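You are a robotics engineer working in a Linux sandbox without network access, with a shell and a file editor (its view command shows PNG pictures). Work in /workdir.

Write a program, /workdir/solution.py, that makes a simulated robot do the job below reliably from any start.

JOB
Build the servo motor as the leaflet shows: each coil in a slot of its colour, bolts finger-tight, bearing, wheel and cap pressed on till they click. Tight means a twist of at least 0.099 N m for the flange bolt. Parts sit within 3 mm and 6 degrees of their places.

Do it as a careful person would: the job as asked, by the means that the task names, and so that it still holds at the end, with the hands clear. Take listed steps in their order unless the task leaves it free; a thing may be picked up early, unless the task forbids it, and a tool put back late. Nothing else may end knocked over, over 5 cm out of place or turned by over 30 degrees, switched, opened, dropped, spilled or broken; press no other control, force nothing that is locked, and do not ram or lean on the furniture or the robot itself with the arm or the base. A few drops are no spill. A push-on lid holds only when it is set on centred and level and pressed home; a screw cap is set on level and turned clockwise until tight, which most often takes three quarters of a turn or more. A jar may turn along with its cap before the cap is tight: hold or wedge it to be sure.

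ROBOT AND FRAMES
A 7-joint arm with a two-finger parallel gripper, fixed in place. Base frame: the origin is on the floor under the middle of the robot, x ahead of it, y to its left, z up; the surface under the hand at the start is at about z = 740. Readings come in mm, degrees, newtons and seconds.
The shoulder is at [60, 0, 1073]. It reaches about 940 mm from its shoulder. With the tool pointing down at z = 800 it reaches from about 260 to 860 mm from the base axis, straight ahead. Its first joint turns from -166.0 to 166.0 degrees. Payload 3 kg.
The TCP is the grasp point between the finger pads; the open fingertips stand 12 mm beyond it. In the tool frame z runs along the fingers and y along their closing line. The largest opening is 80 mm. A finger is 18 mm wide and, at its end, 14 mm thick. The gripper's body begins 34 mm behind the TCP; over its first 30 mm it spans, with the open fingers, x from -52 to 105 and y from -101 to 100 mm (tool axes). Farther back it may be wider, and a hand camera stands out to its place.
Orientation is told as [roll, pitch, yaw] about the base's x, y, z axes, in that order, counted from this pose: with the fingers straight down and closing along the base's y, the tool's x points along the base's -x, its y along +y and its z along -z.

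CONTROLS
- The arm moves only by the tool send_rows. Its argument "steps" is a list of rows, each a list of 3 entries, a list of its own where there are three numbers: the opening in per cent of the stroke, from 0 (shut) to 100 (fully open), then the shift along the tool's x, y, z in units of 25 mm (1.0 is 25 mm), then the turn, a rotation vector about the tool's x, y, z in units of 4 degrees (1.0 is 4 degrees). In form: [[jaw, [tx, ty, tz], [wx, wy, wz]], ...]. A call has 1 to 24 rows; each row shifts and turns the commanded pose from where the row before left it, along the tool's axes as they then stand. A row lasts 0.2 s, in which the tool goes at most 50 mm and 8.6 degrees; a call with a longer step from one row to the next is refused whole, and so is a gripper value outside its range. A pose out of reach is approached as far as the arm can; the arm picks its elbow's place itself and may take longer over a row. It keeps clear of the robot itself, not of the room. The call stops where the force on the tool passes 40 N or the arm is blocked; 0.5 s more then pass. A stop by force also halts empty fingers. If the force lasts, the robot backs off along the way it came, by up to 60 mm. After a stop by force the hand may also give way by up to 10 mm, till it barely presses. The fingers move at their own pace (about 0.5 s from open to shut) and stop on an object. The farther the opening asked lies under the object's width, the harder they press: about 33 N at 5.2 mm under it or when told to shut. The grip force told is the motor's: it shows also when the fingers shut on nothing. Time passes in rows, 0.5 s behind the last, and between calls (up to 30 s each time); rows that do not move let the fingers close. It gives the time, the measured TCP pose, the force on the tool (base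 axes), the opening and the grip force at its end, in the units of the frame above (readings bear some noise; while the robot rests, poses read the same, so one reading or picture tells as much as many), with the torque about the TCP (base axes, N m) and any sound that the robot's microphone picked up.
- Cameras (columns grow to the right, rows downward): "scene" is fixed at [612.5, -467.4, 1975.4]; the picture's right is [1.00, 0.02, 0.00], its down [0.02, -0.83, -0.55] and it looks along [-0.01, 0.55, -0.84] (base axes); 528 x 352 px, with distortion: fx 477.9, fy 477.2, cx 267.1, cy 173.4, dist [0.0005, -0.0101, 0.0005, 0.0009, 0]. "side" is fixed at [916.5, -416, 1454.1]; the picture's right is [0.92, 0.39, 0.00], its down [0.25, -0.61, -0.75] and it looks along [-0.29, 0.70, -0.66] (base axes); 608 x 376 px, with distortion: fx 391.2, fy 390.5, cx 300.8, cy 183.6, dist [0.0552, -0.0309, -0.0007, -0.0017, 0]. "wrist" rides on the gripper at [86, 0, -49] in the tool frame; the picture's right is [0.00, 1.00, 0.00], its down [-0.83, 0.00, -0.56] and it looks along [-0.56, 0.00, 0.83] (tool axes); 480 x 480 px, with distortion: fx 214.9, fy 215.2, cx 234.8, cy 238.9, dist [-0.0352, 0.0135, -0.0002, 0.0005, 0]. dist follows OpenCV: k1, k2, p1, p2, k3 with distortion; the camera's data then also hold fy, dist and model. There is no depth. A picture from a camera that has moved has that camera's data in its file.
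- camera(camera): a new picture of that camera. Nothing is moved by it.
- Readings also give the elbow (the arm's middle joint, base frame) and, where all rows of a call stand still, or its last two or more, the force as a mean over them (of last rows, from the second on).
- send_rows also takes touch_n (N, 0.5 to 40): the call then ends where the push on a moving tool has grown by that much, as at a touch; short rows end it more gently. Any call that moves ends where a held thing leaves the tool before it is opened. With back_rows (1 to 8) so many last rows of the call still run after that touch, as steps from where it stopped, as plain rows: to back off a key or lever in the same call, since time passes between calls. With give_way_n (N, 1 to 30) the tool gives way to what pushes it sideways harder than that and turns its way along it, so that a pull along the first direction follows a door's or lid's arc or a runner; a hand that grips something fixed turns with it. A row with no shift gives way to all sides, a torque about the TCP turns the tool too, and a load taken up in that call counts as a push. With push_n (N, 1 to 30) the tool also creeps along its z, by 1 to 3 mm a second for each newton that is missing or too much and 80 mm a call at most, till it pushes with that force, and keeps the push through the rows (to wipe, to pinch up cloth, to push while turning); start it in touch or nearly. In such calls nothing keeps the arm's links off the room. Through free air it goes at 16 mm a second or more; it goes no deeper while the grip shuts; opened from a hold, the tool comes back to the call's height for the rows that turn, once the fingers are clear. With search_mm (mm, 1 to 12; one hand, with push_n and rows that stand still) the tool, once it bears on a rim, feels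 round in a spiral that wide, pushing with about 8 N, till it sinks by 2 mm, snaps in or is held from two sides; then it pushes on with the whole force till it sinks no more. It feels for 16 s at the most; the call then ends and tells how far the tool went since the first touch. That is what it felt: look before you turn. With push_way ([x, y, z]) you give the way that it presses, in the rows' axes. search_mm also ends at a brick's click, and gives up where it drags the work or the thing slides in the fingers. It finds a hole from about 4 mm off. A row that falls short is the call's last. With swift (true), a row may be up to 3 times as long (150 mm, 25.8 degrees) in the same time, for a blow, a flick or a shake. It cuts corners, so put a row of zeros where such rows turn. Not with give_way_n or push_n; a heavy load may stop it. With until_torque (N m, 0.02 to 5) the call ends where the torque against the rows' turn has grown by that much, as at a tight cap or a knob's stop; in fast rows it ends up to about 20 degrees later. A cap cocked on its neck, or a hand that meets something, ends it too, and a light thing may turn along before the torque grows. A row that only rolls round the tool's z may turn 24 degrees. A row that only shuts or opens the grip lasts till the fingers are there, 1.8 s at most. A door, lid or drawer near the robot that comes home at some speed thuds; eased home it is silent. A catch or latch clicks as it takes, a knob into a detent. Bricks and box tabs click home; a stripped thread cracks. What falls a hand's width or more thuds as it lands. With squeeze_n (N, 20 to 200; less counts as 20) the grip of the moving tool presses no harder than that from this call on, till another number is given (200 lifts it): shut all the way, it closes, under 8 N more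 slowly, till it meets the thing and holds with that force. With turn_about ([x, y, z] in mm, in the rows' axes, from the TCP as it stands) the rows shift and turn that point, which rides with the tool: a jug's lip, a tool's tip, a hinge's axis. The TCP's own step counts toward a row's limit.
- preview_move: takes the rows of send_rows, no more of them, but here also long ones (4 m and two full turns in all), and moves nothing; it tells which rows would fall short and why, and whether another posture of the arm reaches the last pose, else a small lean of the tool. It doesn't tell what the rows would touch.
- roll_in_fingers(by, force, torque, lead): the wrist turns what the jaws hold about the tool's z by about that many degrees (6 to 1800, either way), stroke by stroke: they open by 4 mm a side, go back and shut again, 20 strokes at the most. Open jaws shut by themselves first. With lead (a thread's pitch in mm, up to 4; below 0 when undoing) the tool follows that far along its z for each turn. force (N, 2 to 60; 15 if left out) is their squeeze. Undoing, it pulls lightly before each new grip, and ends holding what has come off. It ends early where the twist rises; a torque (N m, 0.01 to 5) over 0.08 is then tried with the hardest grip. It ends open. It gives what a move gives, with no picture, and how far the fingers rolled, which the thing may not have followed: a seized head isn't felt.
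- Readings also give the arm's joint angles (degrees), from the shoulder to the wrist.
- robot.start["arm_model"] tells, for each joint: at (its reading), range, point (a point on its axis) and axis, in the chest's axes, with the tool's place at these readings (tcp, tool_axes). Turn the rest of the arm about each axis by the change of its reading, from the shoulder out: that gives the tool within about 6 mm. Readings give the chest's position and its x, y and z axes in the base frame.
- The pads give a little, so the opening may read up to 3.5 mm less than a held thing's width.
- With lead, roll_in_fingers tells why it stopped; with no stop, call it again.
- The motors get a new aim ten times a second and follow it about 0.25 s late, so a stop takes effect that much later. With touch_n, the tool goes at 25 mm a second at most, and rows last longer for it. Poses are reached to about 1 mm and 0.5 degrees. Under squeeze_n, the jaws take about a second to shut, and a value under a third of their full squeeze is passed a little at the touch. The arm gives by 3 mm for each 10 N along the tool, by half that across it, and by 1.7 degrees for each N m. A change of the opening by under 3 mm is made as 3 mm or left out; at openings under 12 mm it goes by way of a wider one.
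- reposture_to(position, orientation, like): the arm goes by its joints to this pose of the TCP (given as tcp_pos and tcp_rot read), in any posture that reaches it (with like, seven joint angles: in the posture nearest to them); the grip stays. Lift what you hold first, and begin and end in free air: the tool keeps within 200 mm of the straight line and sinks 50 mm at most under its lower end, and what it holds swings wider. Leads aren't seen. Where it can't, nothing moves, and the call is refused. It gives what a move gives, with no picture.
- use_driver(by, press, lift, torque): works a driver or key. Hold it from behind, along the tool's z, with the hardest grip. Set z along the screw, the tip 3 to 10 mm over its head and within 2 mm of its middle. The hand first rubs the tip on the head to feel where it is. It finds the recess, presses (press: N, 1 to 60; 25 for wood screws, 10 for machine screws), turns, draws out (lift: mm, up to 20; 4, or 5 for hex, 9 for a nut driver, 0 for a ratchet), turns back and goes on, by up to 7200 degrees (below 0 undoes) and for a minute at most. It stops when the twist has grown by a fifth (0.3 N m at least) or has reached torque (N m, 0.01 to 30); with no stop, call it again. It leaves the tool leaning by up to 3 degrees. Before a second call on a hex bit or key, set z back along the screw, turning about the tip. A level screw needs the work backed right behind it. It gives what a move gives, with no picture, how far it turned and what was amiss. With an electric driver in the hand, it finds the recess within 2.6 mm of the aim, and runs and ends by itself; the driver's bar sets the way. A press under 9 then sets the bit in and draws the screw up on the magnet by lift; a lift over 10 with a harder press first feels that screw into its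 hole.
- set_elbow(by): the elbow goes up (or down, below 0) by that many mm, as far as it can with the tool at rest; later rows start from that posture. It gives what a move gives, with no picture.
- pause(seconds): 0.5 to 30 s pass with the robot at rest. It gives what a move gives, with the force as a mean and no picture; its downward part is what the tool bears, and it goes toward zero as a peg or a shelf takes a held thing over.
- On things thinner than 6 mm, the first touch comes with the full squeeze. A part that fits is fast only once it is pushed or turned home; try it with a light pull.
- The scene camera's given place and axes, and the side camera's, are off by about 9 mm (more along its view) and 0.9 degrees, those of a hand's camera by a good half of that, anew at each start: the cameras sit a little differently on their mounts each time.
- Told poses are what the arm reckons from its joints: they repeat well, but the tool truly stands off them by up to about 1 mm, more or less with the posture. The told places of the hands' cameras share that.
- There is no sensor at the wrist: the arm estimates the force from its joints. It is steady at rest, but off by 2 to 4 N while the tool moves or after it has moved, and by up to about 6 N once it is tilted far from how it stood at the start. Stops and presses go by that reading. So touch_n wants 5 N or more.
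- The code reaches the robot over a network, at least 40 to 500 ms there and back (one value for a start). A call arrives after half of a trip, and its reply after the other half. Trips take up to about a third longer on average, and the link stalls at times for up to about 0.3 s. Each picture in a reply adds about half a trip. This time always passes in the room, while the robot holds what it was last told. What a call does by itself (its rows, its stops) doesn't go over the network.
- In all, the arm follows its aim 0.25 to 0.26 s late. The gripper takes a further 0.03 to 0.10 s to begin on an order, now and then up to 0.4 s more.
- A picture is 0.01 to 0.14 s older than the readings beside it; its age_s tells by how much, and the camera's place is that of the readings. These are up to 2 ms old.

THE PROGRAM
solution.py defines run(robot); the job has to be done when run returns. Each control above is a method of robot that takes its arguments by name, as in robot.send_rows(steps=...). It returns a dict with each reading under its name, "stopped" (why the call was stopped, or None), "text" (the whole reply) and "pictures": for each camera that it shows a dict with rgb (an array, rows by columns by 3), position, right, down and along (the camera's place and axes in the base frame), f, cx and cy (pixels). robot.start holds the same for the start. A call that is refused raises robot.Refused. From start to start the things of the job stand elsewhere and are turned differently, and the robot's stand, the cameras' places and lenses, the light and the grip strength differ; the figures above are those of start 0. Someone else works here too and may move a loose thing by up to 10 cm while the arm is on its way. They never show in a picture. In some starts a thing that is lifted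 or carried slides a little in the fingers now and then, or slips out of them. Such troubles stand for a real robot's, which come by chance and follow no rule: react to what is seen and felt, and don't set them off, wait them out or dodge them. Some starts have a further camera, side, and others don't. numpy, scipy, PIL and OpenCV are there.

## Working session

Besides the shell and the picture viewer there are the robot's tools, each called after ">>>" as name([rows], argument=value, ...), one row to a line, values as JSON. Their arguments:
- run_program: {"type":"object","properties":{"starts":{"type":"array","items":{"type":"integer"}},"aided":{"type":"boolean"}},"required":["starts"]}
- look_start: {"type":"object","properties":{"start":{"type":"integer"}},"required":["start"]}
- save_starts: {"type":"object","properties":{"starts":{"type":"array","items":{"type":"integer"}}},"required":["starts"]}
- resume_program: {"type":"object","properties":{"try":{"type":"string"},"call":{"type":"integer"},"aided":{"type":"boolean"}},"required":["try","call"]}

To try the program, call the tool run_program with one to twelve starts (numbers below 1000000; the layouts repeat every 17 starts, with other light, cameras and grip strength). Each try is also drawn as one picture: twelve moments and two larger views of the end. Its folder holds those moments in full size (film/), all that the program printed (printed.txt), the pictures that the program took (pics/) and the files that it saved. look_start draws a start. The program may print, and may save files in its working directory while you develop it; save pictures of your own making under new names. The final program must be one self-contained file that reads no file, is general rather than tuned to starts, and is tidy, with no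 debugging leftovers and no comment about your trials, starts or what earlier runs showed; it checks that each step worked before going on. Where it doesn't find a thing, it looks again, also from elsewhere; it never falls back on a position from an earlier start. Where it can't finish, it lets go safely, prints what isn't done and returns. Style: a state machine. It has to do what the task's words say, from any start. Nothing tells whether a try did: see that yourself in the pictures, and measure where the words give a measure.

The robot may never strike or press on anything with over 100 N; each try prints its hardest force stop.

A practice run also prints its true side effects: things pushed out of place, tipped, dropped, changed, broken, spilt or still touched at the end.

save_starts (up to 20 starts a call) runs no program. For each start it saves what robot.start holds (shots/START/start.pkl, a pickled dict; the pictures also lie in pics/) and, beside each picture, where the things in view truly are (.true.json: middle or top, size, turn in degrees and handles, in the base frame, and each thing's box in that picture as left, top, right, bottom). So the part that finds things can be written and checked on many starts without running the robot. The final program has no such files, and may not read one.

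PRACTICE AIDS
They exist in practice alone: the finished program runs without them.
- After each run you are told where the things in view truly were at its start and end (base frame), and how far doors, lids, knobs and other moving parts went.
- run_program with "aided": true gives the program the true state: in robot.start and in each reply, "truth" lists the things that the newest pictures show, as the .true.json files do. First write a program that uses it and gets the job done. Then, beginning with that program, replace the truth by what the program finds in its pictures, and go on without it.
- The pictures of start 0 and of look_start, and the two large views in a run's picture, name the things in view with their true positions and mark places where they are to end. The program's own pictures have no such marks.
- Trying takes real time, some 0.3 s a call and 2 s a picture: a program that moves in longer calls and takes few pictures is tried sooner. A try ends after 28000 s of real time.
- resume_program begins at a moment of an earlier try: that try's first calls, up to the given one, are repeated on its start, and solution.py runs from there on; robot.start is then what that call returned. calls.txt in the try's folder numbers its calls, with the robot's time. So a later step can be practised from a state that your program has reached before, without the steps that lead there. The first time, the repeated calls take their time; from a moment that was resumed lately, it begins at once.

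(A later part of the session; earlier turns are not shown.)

```bash
cd /workdir && cat src/k_plan.py
```

```text
# ----------------------------------------------------------------------------------------------------------- planning

STEEPEST = 64.0
STAND_OFF = 75.0
TRAVEL_GAP = 25.0
STROKES, BRINK = (45.0, 80.0), 90.0
Stop = namedtuple('Stop', 'pose joints opening cost')
"""A pose of the tool, a posture that reaches it, the opening that fits in there, and how awkward it is."""
Plan = namedtuple('Plan', 'grip pick goal place cost')


def squared(hold, grip):
    """A thing's pose in the tool once the pads have centred it and laid it flat against them."""
    grasp = hold @ grip.pose
    lean = np.cross(grasp[:3, 1], Y)
    about = grasp[:3, 3]
    return shift(about * [1, 0, 1]) @ turn(unit(lean), angle_between(grasp[:3, 1], Y)) @ shift(-about) @ hold


class Planner:
    """Finds grips, viewpoints and ways for the arm that keep clear of the things on the bench."""

    def __init__(self, kinematics):
        self.kinematics, self.dead_ends, self.uses = kinematics, [], Counter()

    def link_gaps(self, joints, things):
        tools, points, axes = self.kinematics.forward(joints)
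        balls = np.concatenate([carry(tools, WRIST_BALLS[:, :3]), points[:, 4:5] + FOREARM_BALLS[:, :2] @ axes[:, 4:6]], 1)
        distances = np.minimum(gaps(balls, things, 110.0), balls[..., 2] - TABLE)
        return (distances - np.r_[WRIST_BALLS[:, 3], FOREARM_BALLS[:, 2]]).min(1)

    @staticmethod
    def crowding(poses, openings, things, spare):
        """How tight it is around the hand; endless where it has not even so much room to spare."""
        fingers, out = carry(poses, finger_points(openings)), np.full(len(poses), np.inf)
        finger_gap = gaps(fingers, things, 12.0 + spare).min(1) - spare
        free = (finger_gap > 0.6) & (fingers[..., 2].min(1) > TABLE + 0.9 + spare)
        palm = carry(poses[free], PALM_POINTS)
        palm_gap = np.minimum(gaps(palm, things, 25.0 + spare), palm[..., 2] - TABLE).min(1) - spare
        out[free] = np.where(palm_gap > 3, 6 * np.exp(-finger_gap[free] / 2.5) + 12 * np.exp(-palm_gap / 6), np.inf)
        return out

    def appraise(self, poses, openings, things, spare=0.0, corridor=True):
        """How awkward poses of the tool are, with their ways in and out, and postures for them."""
        kinematics, openings = self.kinematics, np.broadcast_to(openings, len(poses))
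        slant, joints = angle_between(poses[:, :3, 2], -Z), np.zeros((len(poses), 7))
        cost = np.where(slant < STEEPEST - 10 * min(spare, 0), (slant / 30) ** 2, np.inf)
        ways = [poses] + [poses @ shift(0, 0, -back) for back in (25, 55) * corridor]
        for i, way in enumerate(ways + [shift(30 * Z) @ poses] * corridor):
            left = np.flatnonzero(np.isfinite(cost))
            for some in np.array_split(left, len(left) // 200 + 1):
                cost[some] += self.crowding(way[some], openings[some], things, spare) * (0.2 if i else 1)
        left = np.flatnonzero(np.isfinite(cost))
        if len(left):
            joints[left], reached = kinematics.solve(poses[left])
            slack, swivel = kinematics.slack(joints[left]), abs(joints[left, 2])
            for way in [poses @ shift(0, 0, -STAND_OFF), shift(60 * Z) @ poses] * corridor:
                raised, also = kinematics.solve(way[left], joints[left], settle=False, rounds=8)
                reached, slack = reached & also, np.minimum(slack, kinematics.slack(raised))
                swivel = np.maximum(swivel, abs(raised[:, 2]))
            room = np.minimum(self.link_gaps(joints[left], things) - spare, 40)
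            strain = 6 * np.exp(-slack / 8) + 8 * np.exp(-np.maximum(room, 0) / 10) + kinematics.stretch(joints[left])
            strain += (swivel / 20) ** 2 + sum(40 * ramp(abs(joints[left] - end).max(1), 35, 10) for end in self.dead_ends)
            cost[left] += np.where(reached & (slack > 4) & (room > 5) & np.isfinite(strain), strain, np.inf)
        return cost, joints

    def picks(self, thing, grips, things, skews):
        """For each grip, the best way to come at a thing with it."""
        turns = turns_of(thing.model)[:1 if thing.model.period == 0 and 8 < thing.tilt < 172 else None]
        tools = levelled(thing) @ turns[:, None] @ np.array([grip.pose for grip in grips])
        lean, twist = skews.T.reshape(2, -1, 1, 1, 1)
        tools = nudge(tools, 0, lean * unit(np.cross(tools[..., :3, 1], Z)) + twist * Z)
        tools, skew = tools.reshape(-1, len(grips), 4, 4), np.repeat(abs(skews).sum(1), len(turns))[:, None]
        widths = [grip.width for grip in grips] / np.cos(np.radians(skew)) + 18 * np.tan(np.radians(skew))
        best = [Stop(None, None, 0, np.inf)] * len(grips)
        for extra, play in ((0, 16), (1.5, 10), (4, 6)):
            extras = np.where(widths + play < 83, extra + 0.4 * skew, np.inf)
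            tried, joints = extras < [stop.cost for stop in best], np.zeros((*widths.shape, 7))
            cost = np.where(tried, extras, np.inf)
            more, joints[tried] = self.appraise(tools[tried], (widths + play)[tried], things)
            cost[tried] += more
            for j, i in enumerate(cost.argmin(0)):
                if cost[i, j] < best[j].cost:
                    best[j] = Stop(tools[i, j], joints[i, j], widths[i, j] + play, cost[i, j])
        return best

    def effort(self, thing, things):
        """How awkward it is to pick a thing up at all."""
        grips = grips_for(thing.model)
        picks = self.picks(thing, grips, things, skews_for(thing.model, False))
        return min(grip.cost + pick.cost for grip, pick in zip(grips, picks))

    def places(self, grip, goals, extras, things, near=None):
        """The best of the goals to bring a thing to that is held with a grip, and the way to stand there.

        Once the arm is under way, near a given posture, it makes do with a little less room.
        """
        opening = min(grip.width + 6, 80)
        cost, joints = self.appraise(goals @ grip.pose, opening, things, 0.0 if near is None else -0.8)
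        cost += extras + (0 if near is None else length(joints - near) / 40)
        i = cost.argmin()
        return goals[i], Stop(goals[i] @ grip.pose, joints[i], opening, cost[i])

    def plan(self, thing, goals, extras, things, final):
        """The best way to take a thing to one of the goals, or None. Grips much used in this step come last."""
        grips = [grip._replace(cost=grip.cost + 4 * max(self.uses[round(grip.width)] - 1, 0) * (not final))
                 for grip in grips_for(thing.model) if grip.final or not final]
        picks, best = self.picks(thing, grips, things, skews_for(thing.model, final)), Plan(None, None, None, None, np.inf)
        for grip, pick in sorted(zip(grips, picks), key=lambda pair: pair[0].cost + pair[1].cost):
            if grip.cost + pick.cost < best.cost:
                goal, place = self.places(grip, goals, extras, things)
                if grip.cost + pick.cost + place.cost < best.cost:
                    best = Plan(grip, pick, goal, place, grip.cost + pick.cost + place.cost)
        return best if best.grip else None

    @staticmethod
    def way_out(tool, opening, thing, things):
        """How to draw a held thing sideways before it is lifted, so that it does not catch under anything."""
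        ways = np.r_[np.zeros((1, 3)), 30 * heading(np.arange(0, 360, 20))]
        points = np.r_[carry(thing.pose, thing.model.shell[::4]), carry(tool, finger_points(opening)[::3]),
                       carry(tool, PALM_POINTS)]
        rises = spread(4, 60, 7)[:, None] * Z
        room = gaps(points + (ways[:, None] + rises)[:, :, None], things, 8.0).min((1, 2))
        return ways[room.argmax() if room[0] < min(-1, room.max() - 2) else 0]

    def rake(self, thing, bench):
        """A stop for the shut fingers behind a thing, and the way to draw it from there into the open; or None."""
        things, shell = bench.things(thing), carry(thing.pose, thing.model.shell[::5])
        ways = np.concatenate([stroke * heading(np.arange(0, 360, 20)) for stroke in STROKES])
        place = thing.middle * [1, 1, 0] + TABLE * Z
        snags = gaps(shell + (ways[:, None] * spread(0, 1, 0.1)[:, None])[:, :, None], things, 5.0).min((1, 2))
        gain = bench.openness(place + ways, thing) - bench.openness(place[None], thing)
        gain[(snags < min(gaps(shell, things, 5.0).min(), 0) - 1) | (bench.margin(place + ways) < BRINK)] = 0
        ends = carry(thing.pose, np.outer((0.5, 0.15, 0.9), thing.model.height * Z)) * [1, 1, 0] + shell[:, 2].min() * Z
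        way, end, back, level, yaw, tilt = grid(np.argsort(-gain)[:8], range(3), (18, 24, 31, 40), (2.5, 11),
                                                range(0, 360, 45), (0, 12, 25, 45)).T
        gain, ways = gain[way.astype(int)], ways[way.astype(int)]
        tips = ends[end.astype(int)] - back[:, None] * unit(ways) + (level + 9 * np.sin(np.radians(tilt)))[:, None] * Z
        tools = shift(tips) @ turn(Z, bearing_of(ways) + yaw) @ turn(Y, tilt) @ shift(FINGERTIP * Z) @ DOWN
        bite = -np.min([thing.distance(carry(shift(along * unit(ways)) @ tools, FINGER_POINTS[::3]), 1.0).min(1)
                        for along in (5, 9, 13, 17)], 0)
        cost = np.where((bite > 1.5) & (gain > 8), 4 * (end > 0) - 0.25 * gain - 3 * np.minimum(bite, 4), np.inf)
        for share in (1, 0.66, 0.33, 0):
            left = np.flatnonzero(np.isfinite(cost))
            more, joints = self.appraise(shift(share * ways[left]) @ tools[left], 0, things + [thing] * (not share),
                                         corridor=not share)
            cost[left] += more / 3
        if not np.isfinite(cost.min()):
            return None
        i = cost[left].argmin()
        return Stop(tools[left[i]], joints[i], 0, cost.min()), ways[left[i]]

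    def viewpoint(self, points, things, screens, near, distance, eyes):
        """A stop from which the camera sees the points, near a posture but not near the given eyes; or None."""
        middle, choices = points.mean(0), grid(np.arange(0, 360, 30), (-30, -12, 8), (distance, distance + 60))
        cameras = (shift(middle) @ turn(Z, choices[:, 0]) @ turn(Y, choices[:, 1]) @ DOWN
                   @ pose(CAMERA_MOUNT[:3, :3], -choices[:, 2:] * CAMERA_MOUNT[:3, 2]))
        poses = cameras @ inverse(CAMERA_MOUNT)
        cost, joints = self.appraise(poses, 80, things, spare=22.0, corridor=False)
        cost += length(joints - near) / 40 + (choices[:, 2] - distance) / 20
        for i in np.flatnonzero(np.isfinite(cost)):
            eye = cameras[i, :3, 3]
            hidden = np.any([thing.cast(eye, unit(points - eye)) < length(points - eye) - 1 for thing in screens], 0)
            cost[i] += 20 * hidden.mean() + sum(12 * ramp(angle_between(eye - middle, other - middle), 42, 15)
                                                for other in eyes)
        i = cost.argmin()
        return Stop(poses[i], joints[i], 80, cost[i]) if np.isfinite(cost[i]) else None

    def course(self, corners, start, end):
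        """Postures and poses, a row apart, on the way by the joints through the corners from one pose to another."""
        steps = np.linspace(0, len(corners) - 1, 120)
        joints = np.transpose([np.interp(steps, np.arange(len(corners)), joint) for joint in np.transpose(corners)])
        poses, share = self.kinematics.forward(joints)[0], steps[:, None] / steps[-1]
        first, last = np.concatenate(difference(poses[0], start)), np.concatenate(difference(poses[-1], end))
        poses = nudge(poses, *np.split(first + share * (last - first), 2, 1))
        move, spin = difference(poses[:-1], poses[1:])
        effort = np.r_[0, np.cumsum(np.maximum(length(move) / 44, length(spin) / 7.0) + 1e-6)]
        marks = np.interp(np.linspace(0, effort[-1], int(effort[-1]) + 2), effort, np.arange(len(effort)))
        before = np.minimum(marks.astype(int), len(move) - 1)
        rest = (marks - before)[:, None]
        return joints[before], nudge(poses[before], rest * move[before], rest * spin[before])

    def raised(self, joints, height):
        tool = self.kinematics.forward(joints[None])[0]
        out = (tool[0, :3, 3] - self.kinematics.shoulder) * [1, 1, 0]
        goal = shift(height * (Z - 0.5 * unit(out) * ramp(length(out), 550, 750))) @ tool
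        return self.kinematics.solve(goal, joints, settle=False, rounds=10)[0][0]

    def route(self, joints, start, stop, opening, load, things):
        """The lowest way to a stop that keeps the hand and its load clear of everything."""
        points = np.concatenate([finger_points(opening)[::3], PALM_POINTS[::2], load])
        best, heights = (-np.inf, None), grid(*[(0, 50, 110, 180, 260)] * 2)
        for up, down in heights[np.argsort(heights.sum(1), kind='stable')]:
            corners = [self.raised(end, height) for end, height in ((joints, up), (stop.joints, down)) if height]
            postures, poses = self.course([joints, *corners, stop.joints], start, stop.pose)
            swept = carry(np.concatenate([poses, nudge(poses[:-1], *np.divide(difference(poses[:-1], poses[1:]), 2))]),
                          points)
            room = np.minimum(gaps(swept, things, 30.0), swept[..., 2] - TABLE - 45).min(1)
            room[:len(poses)] = np.minimum(room[:len(poses)], self.link_gaps(postures, things))
            wanted = np.min([room[end] - 1 + 0.2 * length(swept - swept[end]).min(1) for end in (0, len(poses) - 1)], 0)
            margin = (room - np.minimum(wanted, TRAVEL_GAP)).min()
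            best = max(best, (margin, (postures, poses)), key=lambda option: option[0])
            if margin >= 0:
                break
        return best[1]
```

```bash
cd /workdir && cat src/m_job.py
```

```text
# ------------------------------------------------------------------------------------------------------------ the job

Step = namedtuple('Step', 'model level entry push clicks')
"""A part's foot is at 'level' over the bench when it is home, and clear of the motor at 'entry'."""
STEPS = ([Step(COILS[colour], 52, 116, 10, False) for colour in (RED, YELLOW, BLUE) for _ in range(3)]
         + [Step(RING, 108, 117, 8, False), Step(ROTOR, 16, 125, 10, False), Step(BEARING, 126, 160, 30, True),
            Step(REAR, 91.5, 160, 12, False)] + [Step(BOLT, 91, 133, 8, False)] * 4
         + [Step(WHEEL, 148, 161, 26, True), Step(CAP, 128.5, 160, 28, True)])
SLOT_RADIUS, MOTOR_LEVELS = 37.7, (126, 108, 48)
BOLT_TORQUES, BOLT_LEAD, BOLT_HOME = (0.2, 0.2, 0.2, 0.2, 0.14, 0.14), 1.25, 82.5
PATIENCE, AWKWARD = 16, 21.0
SET_DOWN = {BOLT: [[(1, 0, 0.08), (-1, 0, 0.08)]], ROTOR: [[X, -X]], CAP: [[Z], [X, -X]],
            **{coil: [[Z], [X, (0.33, 1, 0), (0.33, -1, 0)], [(-0.3, 1, 0), (-0.3, -1, 0)], [-X]]
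               for coil in COILS.values()}}
"""Which directions of a part are best brought to point up when it is put down, and which will do after that."""
Target = namedtuple('Target', 'goals extras entry push home')
"""Poses to bring a part to, their costs, the level that it is lowered from, the push, and whether it is home there."""


class Trouble(Exception):
    """A move has not gone as planned."""


class Job:
    """The state machine. Each state is a method that gives the next one."""

    def __init__(self, robot):
        self.start, self.arm, self.planner = robot.start, Arm(robot), Planner(Kinematics(robot.start))
        self.bench = Bench(self.planner.kinematics.shoulder * [1, 1, 0] + TABLE * Z)
        self.steps, self.slots, self.loose_bolts = list(STEPS), [], []
        self.part = self.hold = self.plan = self.target = self.clue = self.stroke = None
        self.views, self.sight, self.seated = [], np.zeros(3), False
        self.attempts = self.misses = self.rounds = self.mishaps = self.sweeps = 0
        self.failures = Counter()

    def run(self):
        state = self.survey
        while state:
            try:
                state = state()
            except (Trouble, self.arm.robot.Refused):
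                self.mishaps += 1
                state = self.recover if self.mishaps < 4 * PATIENCE else self.report

    # Moving and looking

    def others(self):
        return self.bench.things(self.part)

    def obstacles(self):
        return self.bench.things() if self.hold is None else self.others()

    def watch_load(self):
        if self.hold is not None:
            self.part.pose = self.arm.pose @ self.hold
            if self.arm.opening <= self.plan.grip.width - 5:
                raise Trouble

    def travel(self, stop):
        arm = self.arm
        load = np.zeros((0, 3)) if self.hold is None else carry(self.hold, self.part.model.shell[::12])
        for _ in range(4):
            postures, poses = self.planner.route(arm.joints, arm.pose, stop, arm.opening, load, self.obstacles())
            arm.follow(poses[1:])
            self.watch_load()
            if 'force' in arm.stopped:
                raise Trouble
            move, spin = difference(poses, arm.pose)
            planned = postures[np.argmin(length(move) + 6 * length(spin))]
            if abs(arm.joints - planned).max() > (25 if arm.is_at(stop.pose, 8) else 8):
                self.change_posture(planned)
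            if arm.is_at(stop.pose, 8):
                return
        self.planner.dead_ends.append(stop.joints)
        raise Trouble

    def change_posture(self, joints):
        """Brings the arm into another posture by small steps; high up, where that swings the hand about."""
        arm, forward = self.arm, self.planner.kinematics.forward
        swing = length(forward(np.linspace(arm.joints, joints, 9))[0][:, :3, 3] - arm.pose[:3, 3]).max()
        if swing > 45 and arm.pose[2, 3] < TABLE + 280:
            joints = self.planner.raised(joints, TABLE + 300 - arm.pose[2, 3])
            arm.move(shift(forward(joints[None])[0][0, :3, 3] - arm.pose[:3, 3]) @ arm.pose)
        here = arm.pose
        for like in np.linspace(arm.joints, joints, int(abs(arm.joints - joints).max() / 33) + 2)[1:]:
            arm.reposture(here, like)
            self.watch_load()
            if 'force' in arm.stopped:
                raise Trouble

    def beside(self, stop, tool):
        """The stop at another pose of the tool, near a known one."""
        return stop._replace(pose=tool, joints=self.planner.kinematics.solve(tool[None], stop.joints, False)[0][0])

    def look_at(self, points, things, distance, count=1, eyes=()):
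        """New views of the points from different sides."""
        views = []
        for _ in range(count):
            stop = self.planner.viewpoint(points, self.bench.things(), things, self.arm.joints, distance,
                                          [*eyes, *(view.eye for view in views)])
            if stop:
                self.arm.jaw = 100.0
                self.travel(stop)
                views.append(self.arm.look())
        return views

    def look_at_thing(self, thing, count=1, eyes=()):
        points = carry(thing.pose, thing.model.shell[::len(thing.model.shell) // 30])
        return self.look_at(points, self.bench.things(thing), 125 + thing.model.radius, count, eyes)

    def look_around(self, place):
        points = place * [1, 1, 0] + 100 * heading(spread(0, 360, 30)) + (TABLE + 10) * Z
        return self.look_at(points, self.bench.things(), 260, 4)

    def look_at_motor(self, count):
        housing = self.bench.the(HOUSING)
        return self.look_at(carry(housing.pose, 56 * heading(spread(0, 360, 20)) + 96 * Z), [housing], 200, count)

    def look_for(self, model, clue):
        """Looks for missing parts around a clue, or else all over the bench; and for those of a model on the motor."""
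        bench, motor = self.bench, self.bench.the(HOUSING).pose[:3, 3]
        clue = None if clue is None else clue * [1, 1, 0] + TABLE * Z
        bench.take_stock(self.sweep() if clue is None else self.look_around(clue), self.wanted(), clue)
        views = []
        for level in MOTOR_LEVELS * int(clue is None or length(clue - motor) < 130):
            if self.missing(model):
                views = views or self.look_at_motor(4)
                bench.find(bench.stack(views, motor + level * Z), views, model, 1)

    def sweep(self):
        """Views of the whole bench: outward in one arc, and straight down in a wider one."""
        scene, angles = View(self.start['pictures']['scene']), np.arange(-70, 111, 5.0)
        places = self.bench.base + heading(angles)[:, None] * np.arange(300, 900, 20.0)[:, None]
        mat = angles[(sample(classify(scene.rgb), scene.project(places)[0])[..., MAT] > 128).mean(1) > 0.25]
        low, high = np.array([mat.min(), mat.max()]) + (0, 9, -9)[self.sweeps % 3]
        self.sweeps += 1
        inner = turn(Z, spread(low, high, 28)[::-1]) @ shift(390, 0, 275) @ DOWN
        outer = turn(Z, spread(low, high, 19)) @ shift(690, 0, 300) @ pose(np.c_[-Y, -X, -Z]) @ inverse(CAMERA_MOUNT)
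        poses, views = shift(self.bench.base) @ np.concatenate([inner, outer]), []
        self.arm.jaw = 100.0
        for tool, cost, joints in zip(poses, *self.planner.appraise(poses, 80, self.bench.things(), 10.0, False)):
            if np.isfinite(cost):
                with contextlib.suppress(Trouble):
                    self.travel(Stop(tool, joints, 80, cost))
                views.append(self.arm.look())
        return views

    def measure_in_hand(self, view):
        """Finds how the part sits in the fingers, about as expected or slid, and tells how well the view shows that."""
        model, axes, others, expected = self.part.model, self.arm.pose[:3, :3], self.others(), self.arm.pose @ self.hold
        steady, slid = Thing(model, expected), Thing(model, expected)
        fit(steady, [view], others, (1, 0.3, 1, 1, 1.5, 1), axes=axes)
        doubt = ((4, 0.4, 4, 1, 3, 1) if model is BOLT else (6, 2.5, 6, 5, 12, 3) if model in COILS.values()
                 else (6, 0.4, 6, 1.5, 12, 1.5))
        grope(slid, [view], others, doubt, axes, rounds=7)
        fit(slid, [view], others, doubt, axes=axes, prior=aligned(model, expected, slid.pose))
        steady.score, slid.score = (rate(trial, [view], others) or 0 for trial in (steady, slid))
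        best = slid if slid.score > (1.1 + 0.025 * length(slid.middle - steady.middle)) * steady.score + 0.05 else steady
        self.part.pose = aligned(model, best.pose, expected)
        self.hold = inverse(self.arm.pose) @ self.part.pose
        return best.score

    # Where parts go

    def seats(self):
        """The free places in the motor for the part of this step."""
        step, housing = self.steps[0], self.bench.the(HOUSING).pose
        if step.model is BOLT:
            holes = self.bench.the(REAR).pose @ shift(LUG_PLACES)
            seats = shift(holes[:, :3, 3] * [1, 1, 0] + (TABLE + step.level) * Z)
        elif step.model in COILS.values():
            angles = np.array([angle for angle, colour in self.slots if COILS[colour] is step.model], float)
            seats = housing @ turn(Z, angles) @ shift(SLOT_RADIUS, 0, step.level)
        else:
            seats = housing[None] @ shift(step.level * Z)
        taken = [thing.pose[:2, 3] for thing in self.bench.fitted if thing.model is step.model]
        return np.array([seat for seat in seats if all(length(seat[:2, 3] - place) > 12 for place in taken)])

    def home(self):
        """Where the hand takes the part of this step. A bolt is let go when it is well into its hole."""
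        step = self.steps[0]
        short = np.array([17.0, 21, 24, 27]) if step.model is BOLT else np.zeros(1)
        goals = (self.seats()[:, None] @ turns_of(step.model)).reshape(-1, 4, 4)
        return Target((shift(short[:, None] * Z)[:, None] @ goals).reshape(-1, 4, 4),
                      np.repeat(0.25 * (short - short[0]), len(goals)), TABLE + step.entry, step.push, True)

    def resting_places(self):
        """Where the part may be put down to be gripped anew, the most useful first."""
        model, stand = self.part.model, self.bench.the(STAND)
        spots = shift(self.bench.free_spots(self.part))[:, None] @ turn(Z, np.arange(0, 360, 30))
        if model is ROTOR and stand and (self.part.tilt > 8 or self.hold is not None):
            yield Target(stand.pose @ shift(6 * Z) @ turns_of(model), 0, TABLE + 43, 8, False)
        for group in SET_DOWN.get(model, [[Z]]):
            goals = (spots[:, :, None] @ np.array([resting(model, up) for up in group])).reshape(-1, 4, 4)
            outward = (goals[:, :3, 2] * unit((goals[:, :3, 3] - self.bench.base) * [1, 1, 0])).sum(1)
            yield Target(goals, 8 * (outward - outward.min()), None, 0, False)

    # States

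    def survey(self):
        """Looks over the bench and finds the motor, and what stands tall around it."""
        if self.sweeps == 3:
            return self.finish
        self.views = self.sweep()
        self.arm.mount = Calibration(self.views).mount
        self.bench.find_fixtures(self.views)
        self.bench.take_stock(self.views, Counter([ROTOR]))
        return self.study if self.bench.the(HOUSING) else self.survey

    def study(self):
        """Looks at the motor from all round, learns from it how the camera sits, and finds its slots and the parts."""
        bench, housing = self.bench, self.bench.the(HOUSING)
        close = self.look_at_motor(5)
        views = self.views + close
        calibration = Calibration(views)
        bench.find_fixtures(views)
        housing = bench.the(HOUSING)
        if housing is None or len(close) < 3:
            return self.survey
        housing.pose = shift(housing.pose[:3, 3]) @ turn(Z, bearing_of(housing.pose[:3, 0]))
        grope(housing, close, bench.things(housing), (4, 4, 2, 0.01, 0.01, 3), rounds=7)
        fit(housing, close, bench.things(housing), (4, 4, 2, 0.01, 0.01, 3))
        calibration.anchor(housing, close, bench.things(housing))
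        self.arm.mount = calibration.mount
        for thing in bench.things(housing):
            fit(thing, best_views(thing, views, bench.things(thing)), bench.things(thing), (3, 3, 1.5, 0.01, 0.01, 2))
        self.slots = read_slots(housing, close, bench.things(housing))
        bench.take_stock(views, self.wanted())
        return self.choose

    def wanted(self):
        return Counter(step.model for step in self.steps)

    def missing(self, model):
        return self.wanted()[model] > sum(thing.model is model for thing in self.bench.loose)

    def is_shaded(self, part):
        """Whether a part is best moved now, since the motor will stand in the arm's way once it has grown."""
        others, motor = self.bench.things(part), Thing(MOTOR, self.bench.the(HOUSING).pose)
        part = Thing(part.model, self.bench.rested(part, part.middle + Z))
        later = self.planner.effort(part, [motor, *others])
        return part.model not in (RING, ROTOR) and later > AWKWARD and later > self.planner.effort(part, others) + 6

    def choose(self):
        """Takes up the next step of the leaflet, with the handiest of its parts."""
        self.part = self.hold = None
        self.attempts, self.rounds = self.attempts + 1, self.rounds + 1
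        if self.attempts > PATIENCE or self.rounds > 8 * PATIENCE:
            return self.finish
        if self.loose_bolts and not self.wanted()[BOLT]:
            return self.tighten
        if not self.steps:
            return self.finish
        model, loose = self.steps[0].model, self.bench.loose
        parts = [thing for thing in loose if model is RING and self.attempts < PATIENCE / 3 and self.is_shaded(thing)]
        parts = parts or [thing for thing in loose if thing.model is model]
        if not parts:
            return self.search
        self.part = min(parts, key=lambda thing: 500 * self.failures[thing] - 500 * thing.score
                        + length(thing.middle - self.bench.base))
        return self.inspect

    def search(self):
        """Looks for missing parts: around where one was last seen, or else all over the bench."""
        clue, self.clue = self.clue, None
        self.look_for(self.steps[0].model, clue)
        return self.choose

    def lose(self):
        """Notes that the part is not where it was thought to be."""
        self.bench.loose.remove(self.part)
        self.clue, self.part, self.hold = self.part.middle, None, None
        return self.search

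    def inspect(self):
        """Takes a close look at the part."""
        self.views = self.look_at_thing(self.part, 1 if self.part.tilt < 8 else 2)
        if (self.bench.confirm(self.part, self.views) or 0) < 0.8 * PLAUSIBLE:
            self.bench.mistakes.append(self.part)
            return self.lose
        return self.prepare

    def prepare(self):
        """Plans to take the part to the motor, or else to where it can be gripped better, or to clear its way."""
< truncated 4 characters >    part, others, wanted = self.part, self.others(), self.part.model is self.steps[0].model
        unsure = part.model is BOLT and self.bench.leans(part) and self.attempts < PATIENCE / 2
        self.plan = None
        for target in [self.home()] * int(wanted and not unsure) + list(self.resting_places()):
            plan = self.planner.plan(part, *target[:2], others, target.home)
            if plan and (not self.plan or plan.cost - plan.place.cost + 8 < self.plan.cost - self.plan.place.cost):
                self.plan, self.target = plan, target
            if plan and (not target.home or plan.pick.cost < 0.7 * AWKWARD):
                break
        awkward = not self.plan or (max(self.plan.pick.cost + 6 * self.misses, self.plan.grip.cost - 5) > AWKWARD
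                                    and self.attempts % 3)
        if awkward and part.middle[2] < TABLE + 24:
            self.stroke = self.planner.rake(part, self.bench)
            if self.stroke:
                return self.rake
        if self.plan:
            return self.approach
        self.failures[part] += 1
        neighbours = [thing for thing in self.bench.loose if thing.model is not part.model
                      and length(thing.middle - part.middle) < thing.model.radius + 100]
        if wanted and neighbours and self.failures[part] > 1:
            self.part = min(neighbours, key=lambda thing: length(thing.middle - part.middle) + 99 * self.failures[thing])
            return self.inspect
        return self.choose

    def rake(self):
        """Draws a part that is hemmed in into the open with the shut fingers."""
        arm, (stop, way) = self.arm, self.stroke
        arm.open_to(0)
        self.travel(self.beside(stop, stop.pose @ shift(0, 0, -STAND_OFF)))
        if arm.creep(stop.pose) or arm.is_at(stop.pose, 2.5):
            arm.follow(line(arm.pose, shift(way) @ stop.pose, 5.0), touch_n=14.0)
            arm.move(shift(-3 * unit(way)) @ arm.pose)
        arm.move(arm.pose @ shift(0, 0, -STAND_OFF), 15.0)
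        return self.lose

    def approach(self):
        """Brings the open hand before the part, and makes sure that the part is still there."""
        part, pick, expected = self.part, self.plan.pick, self.part.pose
        self.arm.jaw = max(pick.opening, 50) / 0.8
        self.travel(self.beside(pick, pick.pose @ shift(0, 0, -STAND_OFF)))
        view = self.arm.look()
        self.views.append(view)
        self.bench.confirm(part, self.views)
        score = rate(part, [view], self.others())
        if score is not None and score < 0.6 * PLAUSIBLE:
            return self.lose
        tool = aligned(part.model, part.pose, expected) @ inverse(expected) @ pick.pose
        move, spin = difference(pick.pose, tool)
        if max(length(move), length(spin) / 2) > 3:
            return self.prepare if len(self.views) < 5 else self.choose
        self.plan = self.plan._replace(pick=pick._replace(pose=tool))
        return self.grasp

    def grasp(self):
        """Closes in on the part, shuts the fingers on it and lifts it."""
        arm, part, pick, grip = self.arm, self.part, self.plan.pick, self.plan.grip
        arm.open_to(pick.opening)
        arm.clicked = self.seated = False
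        self.planner.uses[round(grip.width)] += 1
        if any(arm.creep(pick.pose) or arm.is_at(pick.pose, 2.5) for _ in range(2)):
            arm.open_to(0)
        if abs(arm.opening - grip.width) > 4.7:
            self.misses += 1
            arm.open_to(pick.opening)
            arm.move(pick.pose @ shift(0, 0, -STAND_OFF), 15.0)
            return self.lose
        self.plan = self.plan._replace(grip=grip._replace(width=max(grip.width, arm.opening)))
        self.hold = squared(aligned(part.model, inverse(arm.pose) @ part.pose, inverse(grip.pose)), grip)
        self.watch_load()
        aside = self.planner.way_out(arm.pose, arm.opening, part, self.others())
        if aside.any():
            arm.creep(shift(aside + 4 * Z) @ arm.pose)
        arm.move(shift(60 * Z) @ arm.pose, 15.0)
        self.watch_load()
        return self.carry if self.measure_in_hand(arm.look()) > 0.6 * PLAUSIBLE else self.put_back

    def aim(self):
        """Chooses the best goal for the part as it now sits in the fingers, and tells whether there is one."""
        grip = self.plan.grip._replace(pose=inverse(self.hold))
        goal, place = self.planner.places(grip, *self.target[:2], self.others(), self.arm.joints)
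        if np.isfinite(place.cost):
            self.plan = self.plan._replace(goal=goal, place=place)
        return np.isfinite(place.cost)

    def above(self, height):
        """The tool's pose that holds the part so much higher than where it is to be lowered from."""
        goal = self.plan.goal
        return shift((height + (self.target.entry - goal[2, 3] if self.target.entry else 12)) * Z) @ self.plan.place.pose

    def carry(self):
        """Takes the part to just over its goal, and checks there how it sits in the fingers."""
        for looks in range(4):
            if not self.aim() and self.target.home:
                return self.put_back
            if looks and self.arm.is_at(self.above(22), 5):
                break
            self.travel(self.beside(self.plan.place, self.above(22)))
            view = self.arm.look()
            self.measure_in_hand(view)
            self.sight = self.sighting(view)
        return self.insert

    def sighting(self, view):
        """How far from where it was reckoned the hand's camera now sees that which takes the part."""
        guide = self.bench.the({BEARING: ROTOR, REAR: ROTOR, BOLT: REAR, WHEEL: REAR, CAP: REAR}.get(self.part.model,
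                                                                                                    HOUSING))
        if not self.target.home or guide is None:
            return np.zeros(3)
        seen = Thing(guide.model, guide.pose)
        fit(seen, [view], self.bench.things(guide), (0.5, 0.5, 0.3, 0.01, 0.01, 0.1))
        return (seen.middle - guide.middle) * [1, 1, 0]

    def put_back(self):
        """Finds a place to put the part down, as it cannot go on with this grip; if need be, the one it came from."""
        self.failures[self.part] += 1
        for self.target in self.resting_places():
            if self.aim():
                return self.carry
        origin = self.plan.pick._replace(opening=self.plan.grip.width + 6)
        self.plan = self.plan._replace(goal=origin.pose @ self.hold, place=origin)
        self.target = Target(self.plan.goal[None], 0, None, 0, False)
        return self.carry

    def insert(self):
        """Lowers the part by feel, and presses it home."""
        arm, target, model = self.arm, self.target, self.part.model
        entry, place = shift(self.sight) @ self.above(0), shift(self.sight) @ self.plan.place.pose
        if target.home and model in (BEARING, REAR):
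            tip = carry(self.bench.the(ROTOR).pose, ROTOR.height * Z[None])[0]
            entry = shift((tip - self.plan.goal[:3, 3]) * [1, 1, 0]) @ entry
        arm.move(shift(6 * Z) @ entry, 15.0)
        arm.move(entry)
        rest, tries = arm.force, self.failures[self.part]
        clicks, within = target.home and self.steps[0].clicks, 4.0 if model is BOLT else 2.0

        def short():
            self.watch_load()
            return arm.pose[2, 3] - place[2, 3]

        arm.creep(shift((-2.5 if target.push else -8) * Z) @ place, 7.0)
        if clicks:
            arm.press(target.push, (3, 5)[tries % 2] if short() > 4 and (tries or model is WHEEL) else None)
        for search in (None, 3, 5):
            if target.push and not clicks and short() > within - 0.6:
                arm.press(target.push, search)
        self.seated = (short() < within and length((arm.pose - place)[:2, 3]) < 7) or (clicks and arm.clicked)
        arm.unload(rest)
        if self.seated or not target.push:
            return self.release
        self.failures[self.part] += 1
        arm.move(shift((entry[2, 3] + 22 - arm.pose[2, 3]) * Z) @ arm.pose, 12.0)
        self.watch_load()
        return self.carry if self.failures[self.part] % 4 and target.home else self.put_back

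    def release(self):
        """Lets go of the part and draws back."""
        arm = self.arm
        self.watch_load()
        arm.open_to(self.plan.place.opening)
        self.hold = None
        if self.part.model is BOLT:
            arm.open_to(24)
        arm.move(arm.pose @ shift(0, 0, -25), 10.0)
        arm.jaw = max(arm.jaw, 70.0)
        arm.move(arm.pose @ shift(0, 0, 25 - STAND_OFF))
        return self.check if self.target.home else self.choose

    def check(self):
        """Makes sure that the part sits in its place: it is seen there, or it was felt there and is nowhere else."""
        part, others, clicks = self.part, self.others(), self.steps[0].clicks
        seat = min(self.seats(), key=lambda seat: length(seat[:3, 3] - part.pose[:3, 3]))
        seat, self.views = aligned(part.model, seat, part.pose), [self.arm.look()]
        part.pose = seat
        for more in (part.model in (ROTOR, BEARING, REAR, BOLT) or not self.seated, 2):
            self.views += self.look_at_thing(part, more, [view.eye for view in self.views])
            part.pose, doubt = seat, (1, 1, 1, 1.5, 1.5, 1.5)
            grope(part, self.views, others, doubt)
            fit(part, self.views, others, doubt, prior=aligned(part.model, seat, part.pose))
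            move, spin = difference(aligned(part.model, seat, part.pose), part.pose)
            part.score = rate(part, self.views, others) or 0
            seen = part.score > 1.3 * PLAUSIBLE and length(move) < 4 and length(spin) < 6
            if seen:
                break
        if not seen or part.model not in (ROTOR, REAR):
            part.pose = seat
        if not seen and not (clicks and self.arm.clicked):
            self.bench.loose.remove(part)
            self.bench.fitted.append(part)
            try:
                self.look_for(part.model, part.middle)
            finally:
                self.bench.fitted.remove(part)
            if not self.seated or not self.missing(part.model):
                return self.choose
            self.bench.loose.append(part)
        return self.push_home if clicks and not self.arm.clicked else self.accept

    def push_home(self):
        """Presses with the fingertips on a part that has not clicked while it was held."""
        arm, part = self.arm, self.part
        grip = Grip(shift(0, 0, part.model.height + FINGERTIP) @ DOWN, 14, 0, True)
        _, stop = self.planner.places(grip, part.pose @ turns_of(part.model), 0, self.others(), arm.joints)
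        arm.jaw = 15 / 0.8
        self.travel(self.beside(stop, shift(40 * Z) @ stop.pose))
        arm.creep(shift(-3 * Z) @ stop.pose)
        arm.press(30)
        if not arm.clicked:
            arm.move(shift(-2 * Z) @ arm.pose)
        home = arm.clicked or abs(arm.pose[2, 3] - stop.pose[2, 3]) < 2
        arm.move(shift(55 * Z) @ arm.pose, 15.0)
        return self.accept if home else self.choose

    def accept(self):
        """Ticks off the step."""
        bench, part = self.bench, self.part
        bench.loose.remove(part)
        bench.fitted.append(part)
        if part.model in (BEARING, REAR):
            bench.the(ROTOR).pose = self.straightened(bench.the(ROTOR), self.views)
        self.loose_bolts += [part] * (part.model is BOLT)
        self.steps.pop(0)
        self.attempts = self.misses = 0
        self.planner.uses.clear()
        return self.choose

    def straightened(self, rotor, views):
        """The pose of the rotor once something has been pressed onto it."""
        seen = Thing(ROTOR, rotor.pose)
        grope(seen, views, self.bench.things(rotor), (1, 1, 0.3, 1, 1, 0.1))
        fit(seen, views, self.bench.things(rotor), (1, 1, 0.3, 1, 1, 0.1))
        return seen.pose

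    def tighten(self):
        """Turns a bolt in with the fingers till it is down and tight."""
        arm, bolt = self.arm, self.loose_bolts[0]
        goals = shift(bolt.pose[:3, 3]) @ turns_of(BOLT)
        _, stop = self.planner.places(HEAD_GRIP, goals, 0, self.bench.things(bolt), arm.joints)
        arm.jaw = 26 / 0.8
        self.travel(self.beside(stop, shift(40 * Z) @ stop.pose))
        arm.creep(stop.pose)
        arm.open_to(0)
        there, tight, rolled = abs(arm.opening - HEAD_GRIP.width) < 5, False, 0.0
        thread = bolt.pose[2, 3] - TABLE - BOLT_HOME
        for torque in BOLT_TORQUES * int(there):
            rolled += arm.roll(1800, torque, BOLT_LEAD)
            depth = min(rolled / 360 * BOLT_LEAD, thread)
            tight = 'twist' in arm.stopped and (depth > thread - 3 or torque < BOLT_TORQUES[0])
            if tight:
                break
            arm.creep(pose(arm.pose[:3, :3], stop.pose[:3, 3] - depth * Z))
        arm.open_to(26)
        arm.move(shift(45 * Z) @ arm.pose, 15.0)
        self.loose_bolts.pop(0)
        if not there:
            self.bench.fitted.remove(bolt)
            self.steps.insert(0, next(step for step in STEPS if step.model is BOLT))
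            return self.choose
        bolt.pose = shift(*bolt.pose[:2, 3], TABLE + BOLT_HOME)
        self.loose_bolts += [bolt] * (not tight)
        self.attempts = 0 if tight else self.attempts + 2
        return self.choose

    def recover(self):
        """Gets clear after a mishap. A part that is still held is put down, and any other is looked for again."""
        arm, carried = self.arm, self.hold is not None
        held = carried and arm.opening > self.plan.grip.width - 5
        self.attempts += 1
        if held and self.attempts > PATIENCE:
            arm.creep(shift((TABLE - arm.pose[2, 3]) * Z) @ arm.pose)
            held = False
        if not held:
            self.hold = None
            arm.open_to(max(arm.opening + 12, 30))
        arm.move(shift(40 * Z) @ arm.pose, 15.0)
        if held:
            return self.put_back
        if not self.slots:
            return self.survey
        if carried and self.target.home and length((self.part.pose - self.plan.goal)[:2, 3]) < 12:
            return self.check
        if carried:
            back = (self.plan.pick.pose - self.part.pose)[:3, 3]
            self.part.pose = shift(min(length(back), 150) * unit(back)) @ self.part.pose
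        return self.lose if self.part in self.bench.loose else self.choose

    def finish(self):
        """Takes the hand out of the way."""
        self.arm.move(shift(60 * Z) @ self.arm.pose)
        return self.report

    def report(self):
        """Tells what is left to do."""
        left = [f'{count} x {model.name}' for model, count in self.wanted().items()]
        left += [f'tightening {len(self.loose_bolts)} x bolt'] * bool(self.loose_bolts)
        print('Not done: ' + ', '.join(left) if left else 'The motor is built.')


def run(robot):
    Job(robot).run()
```

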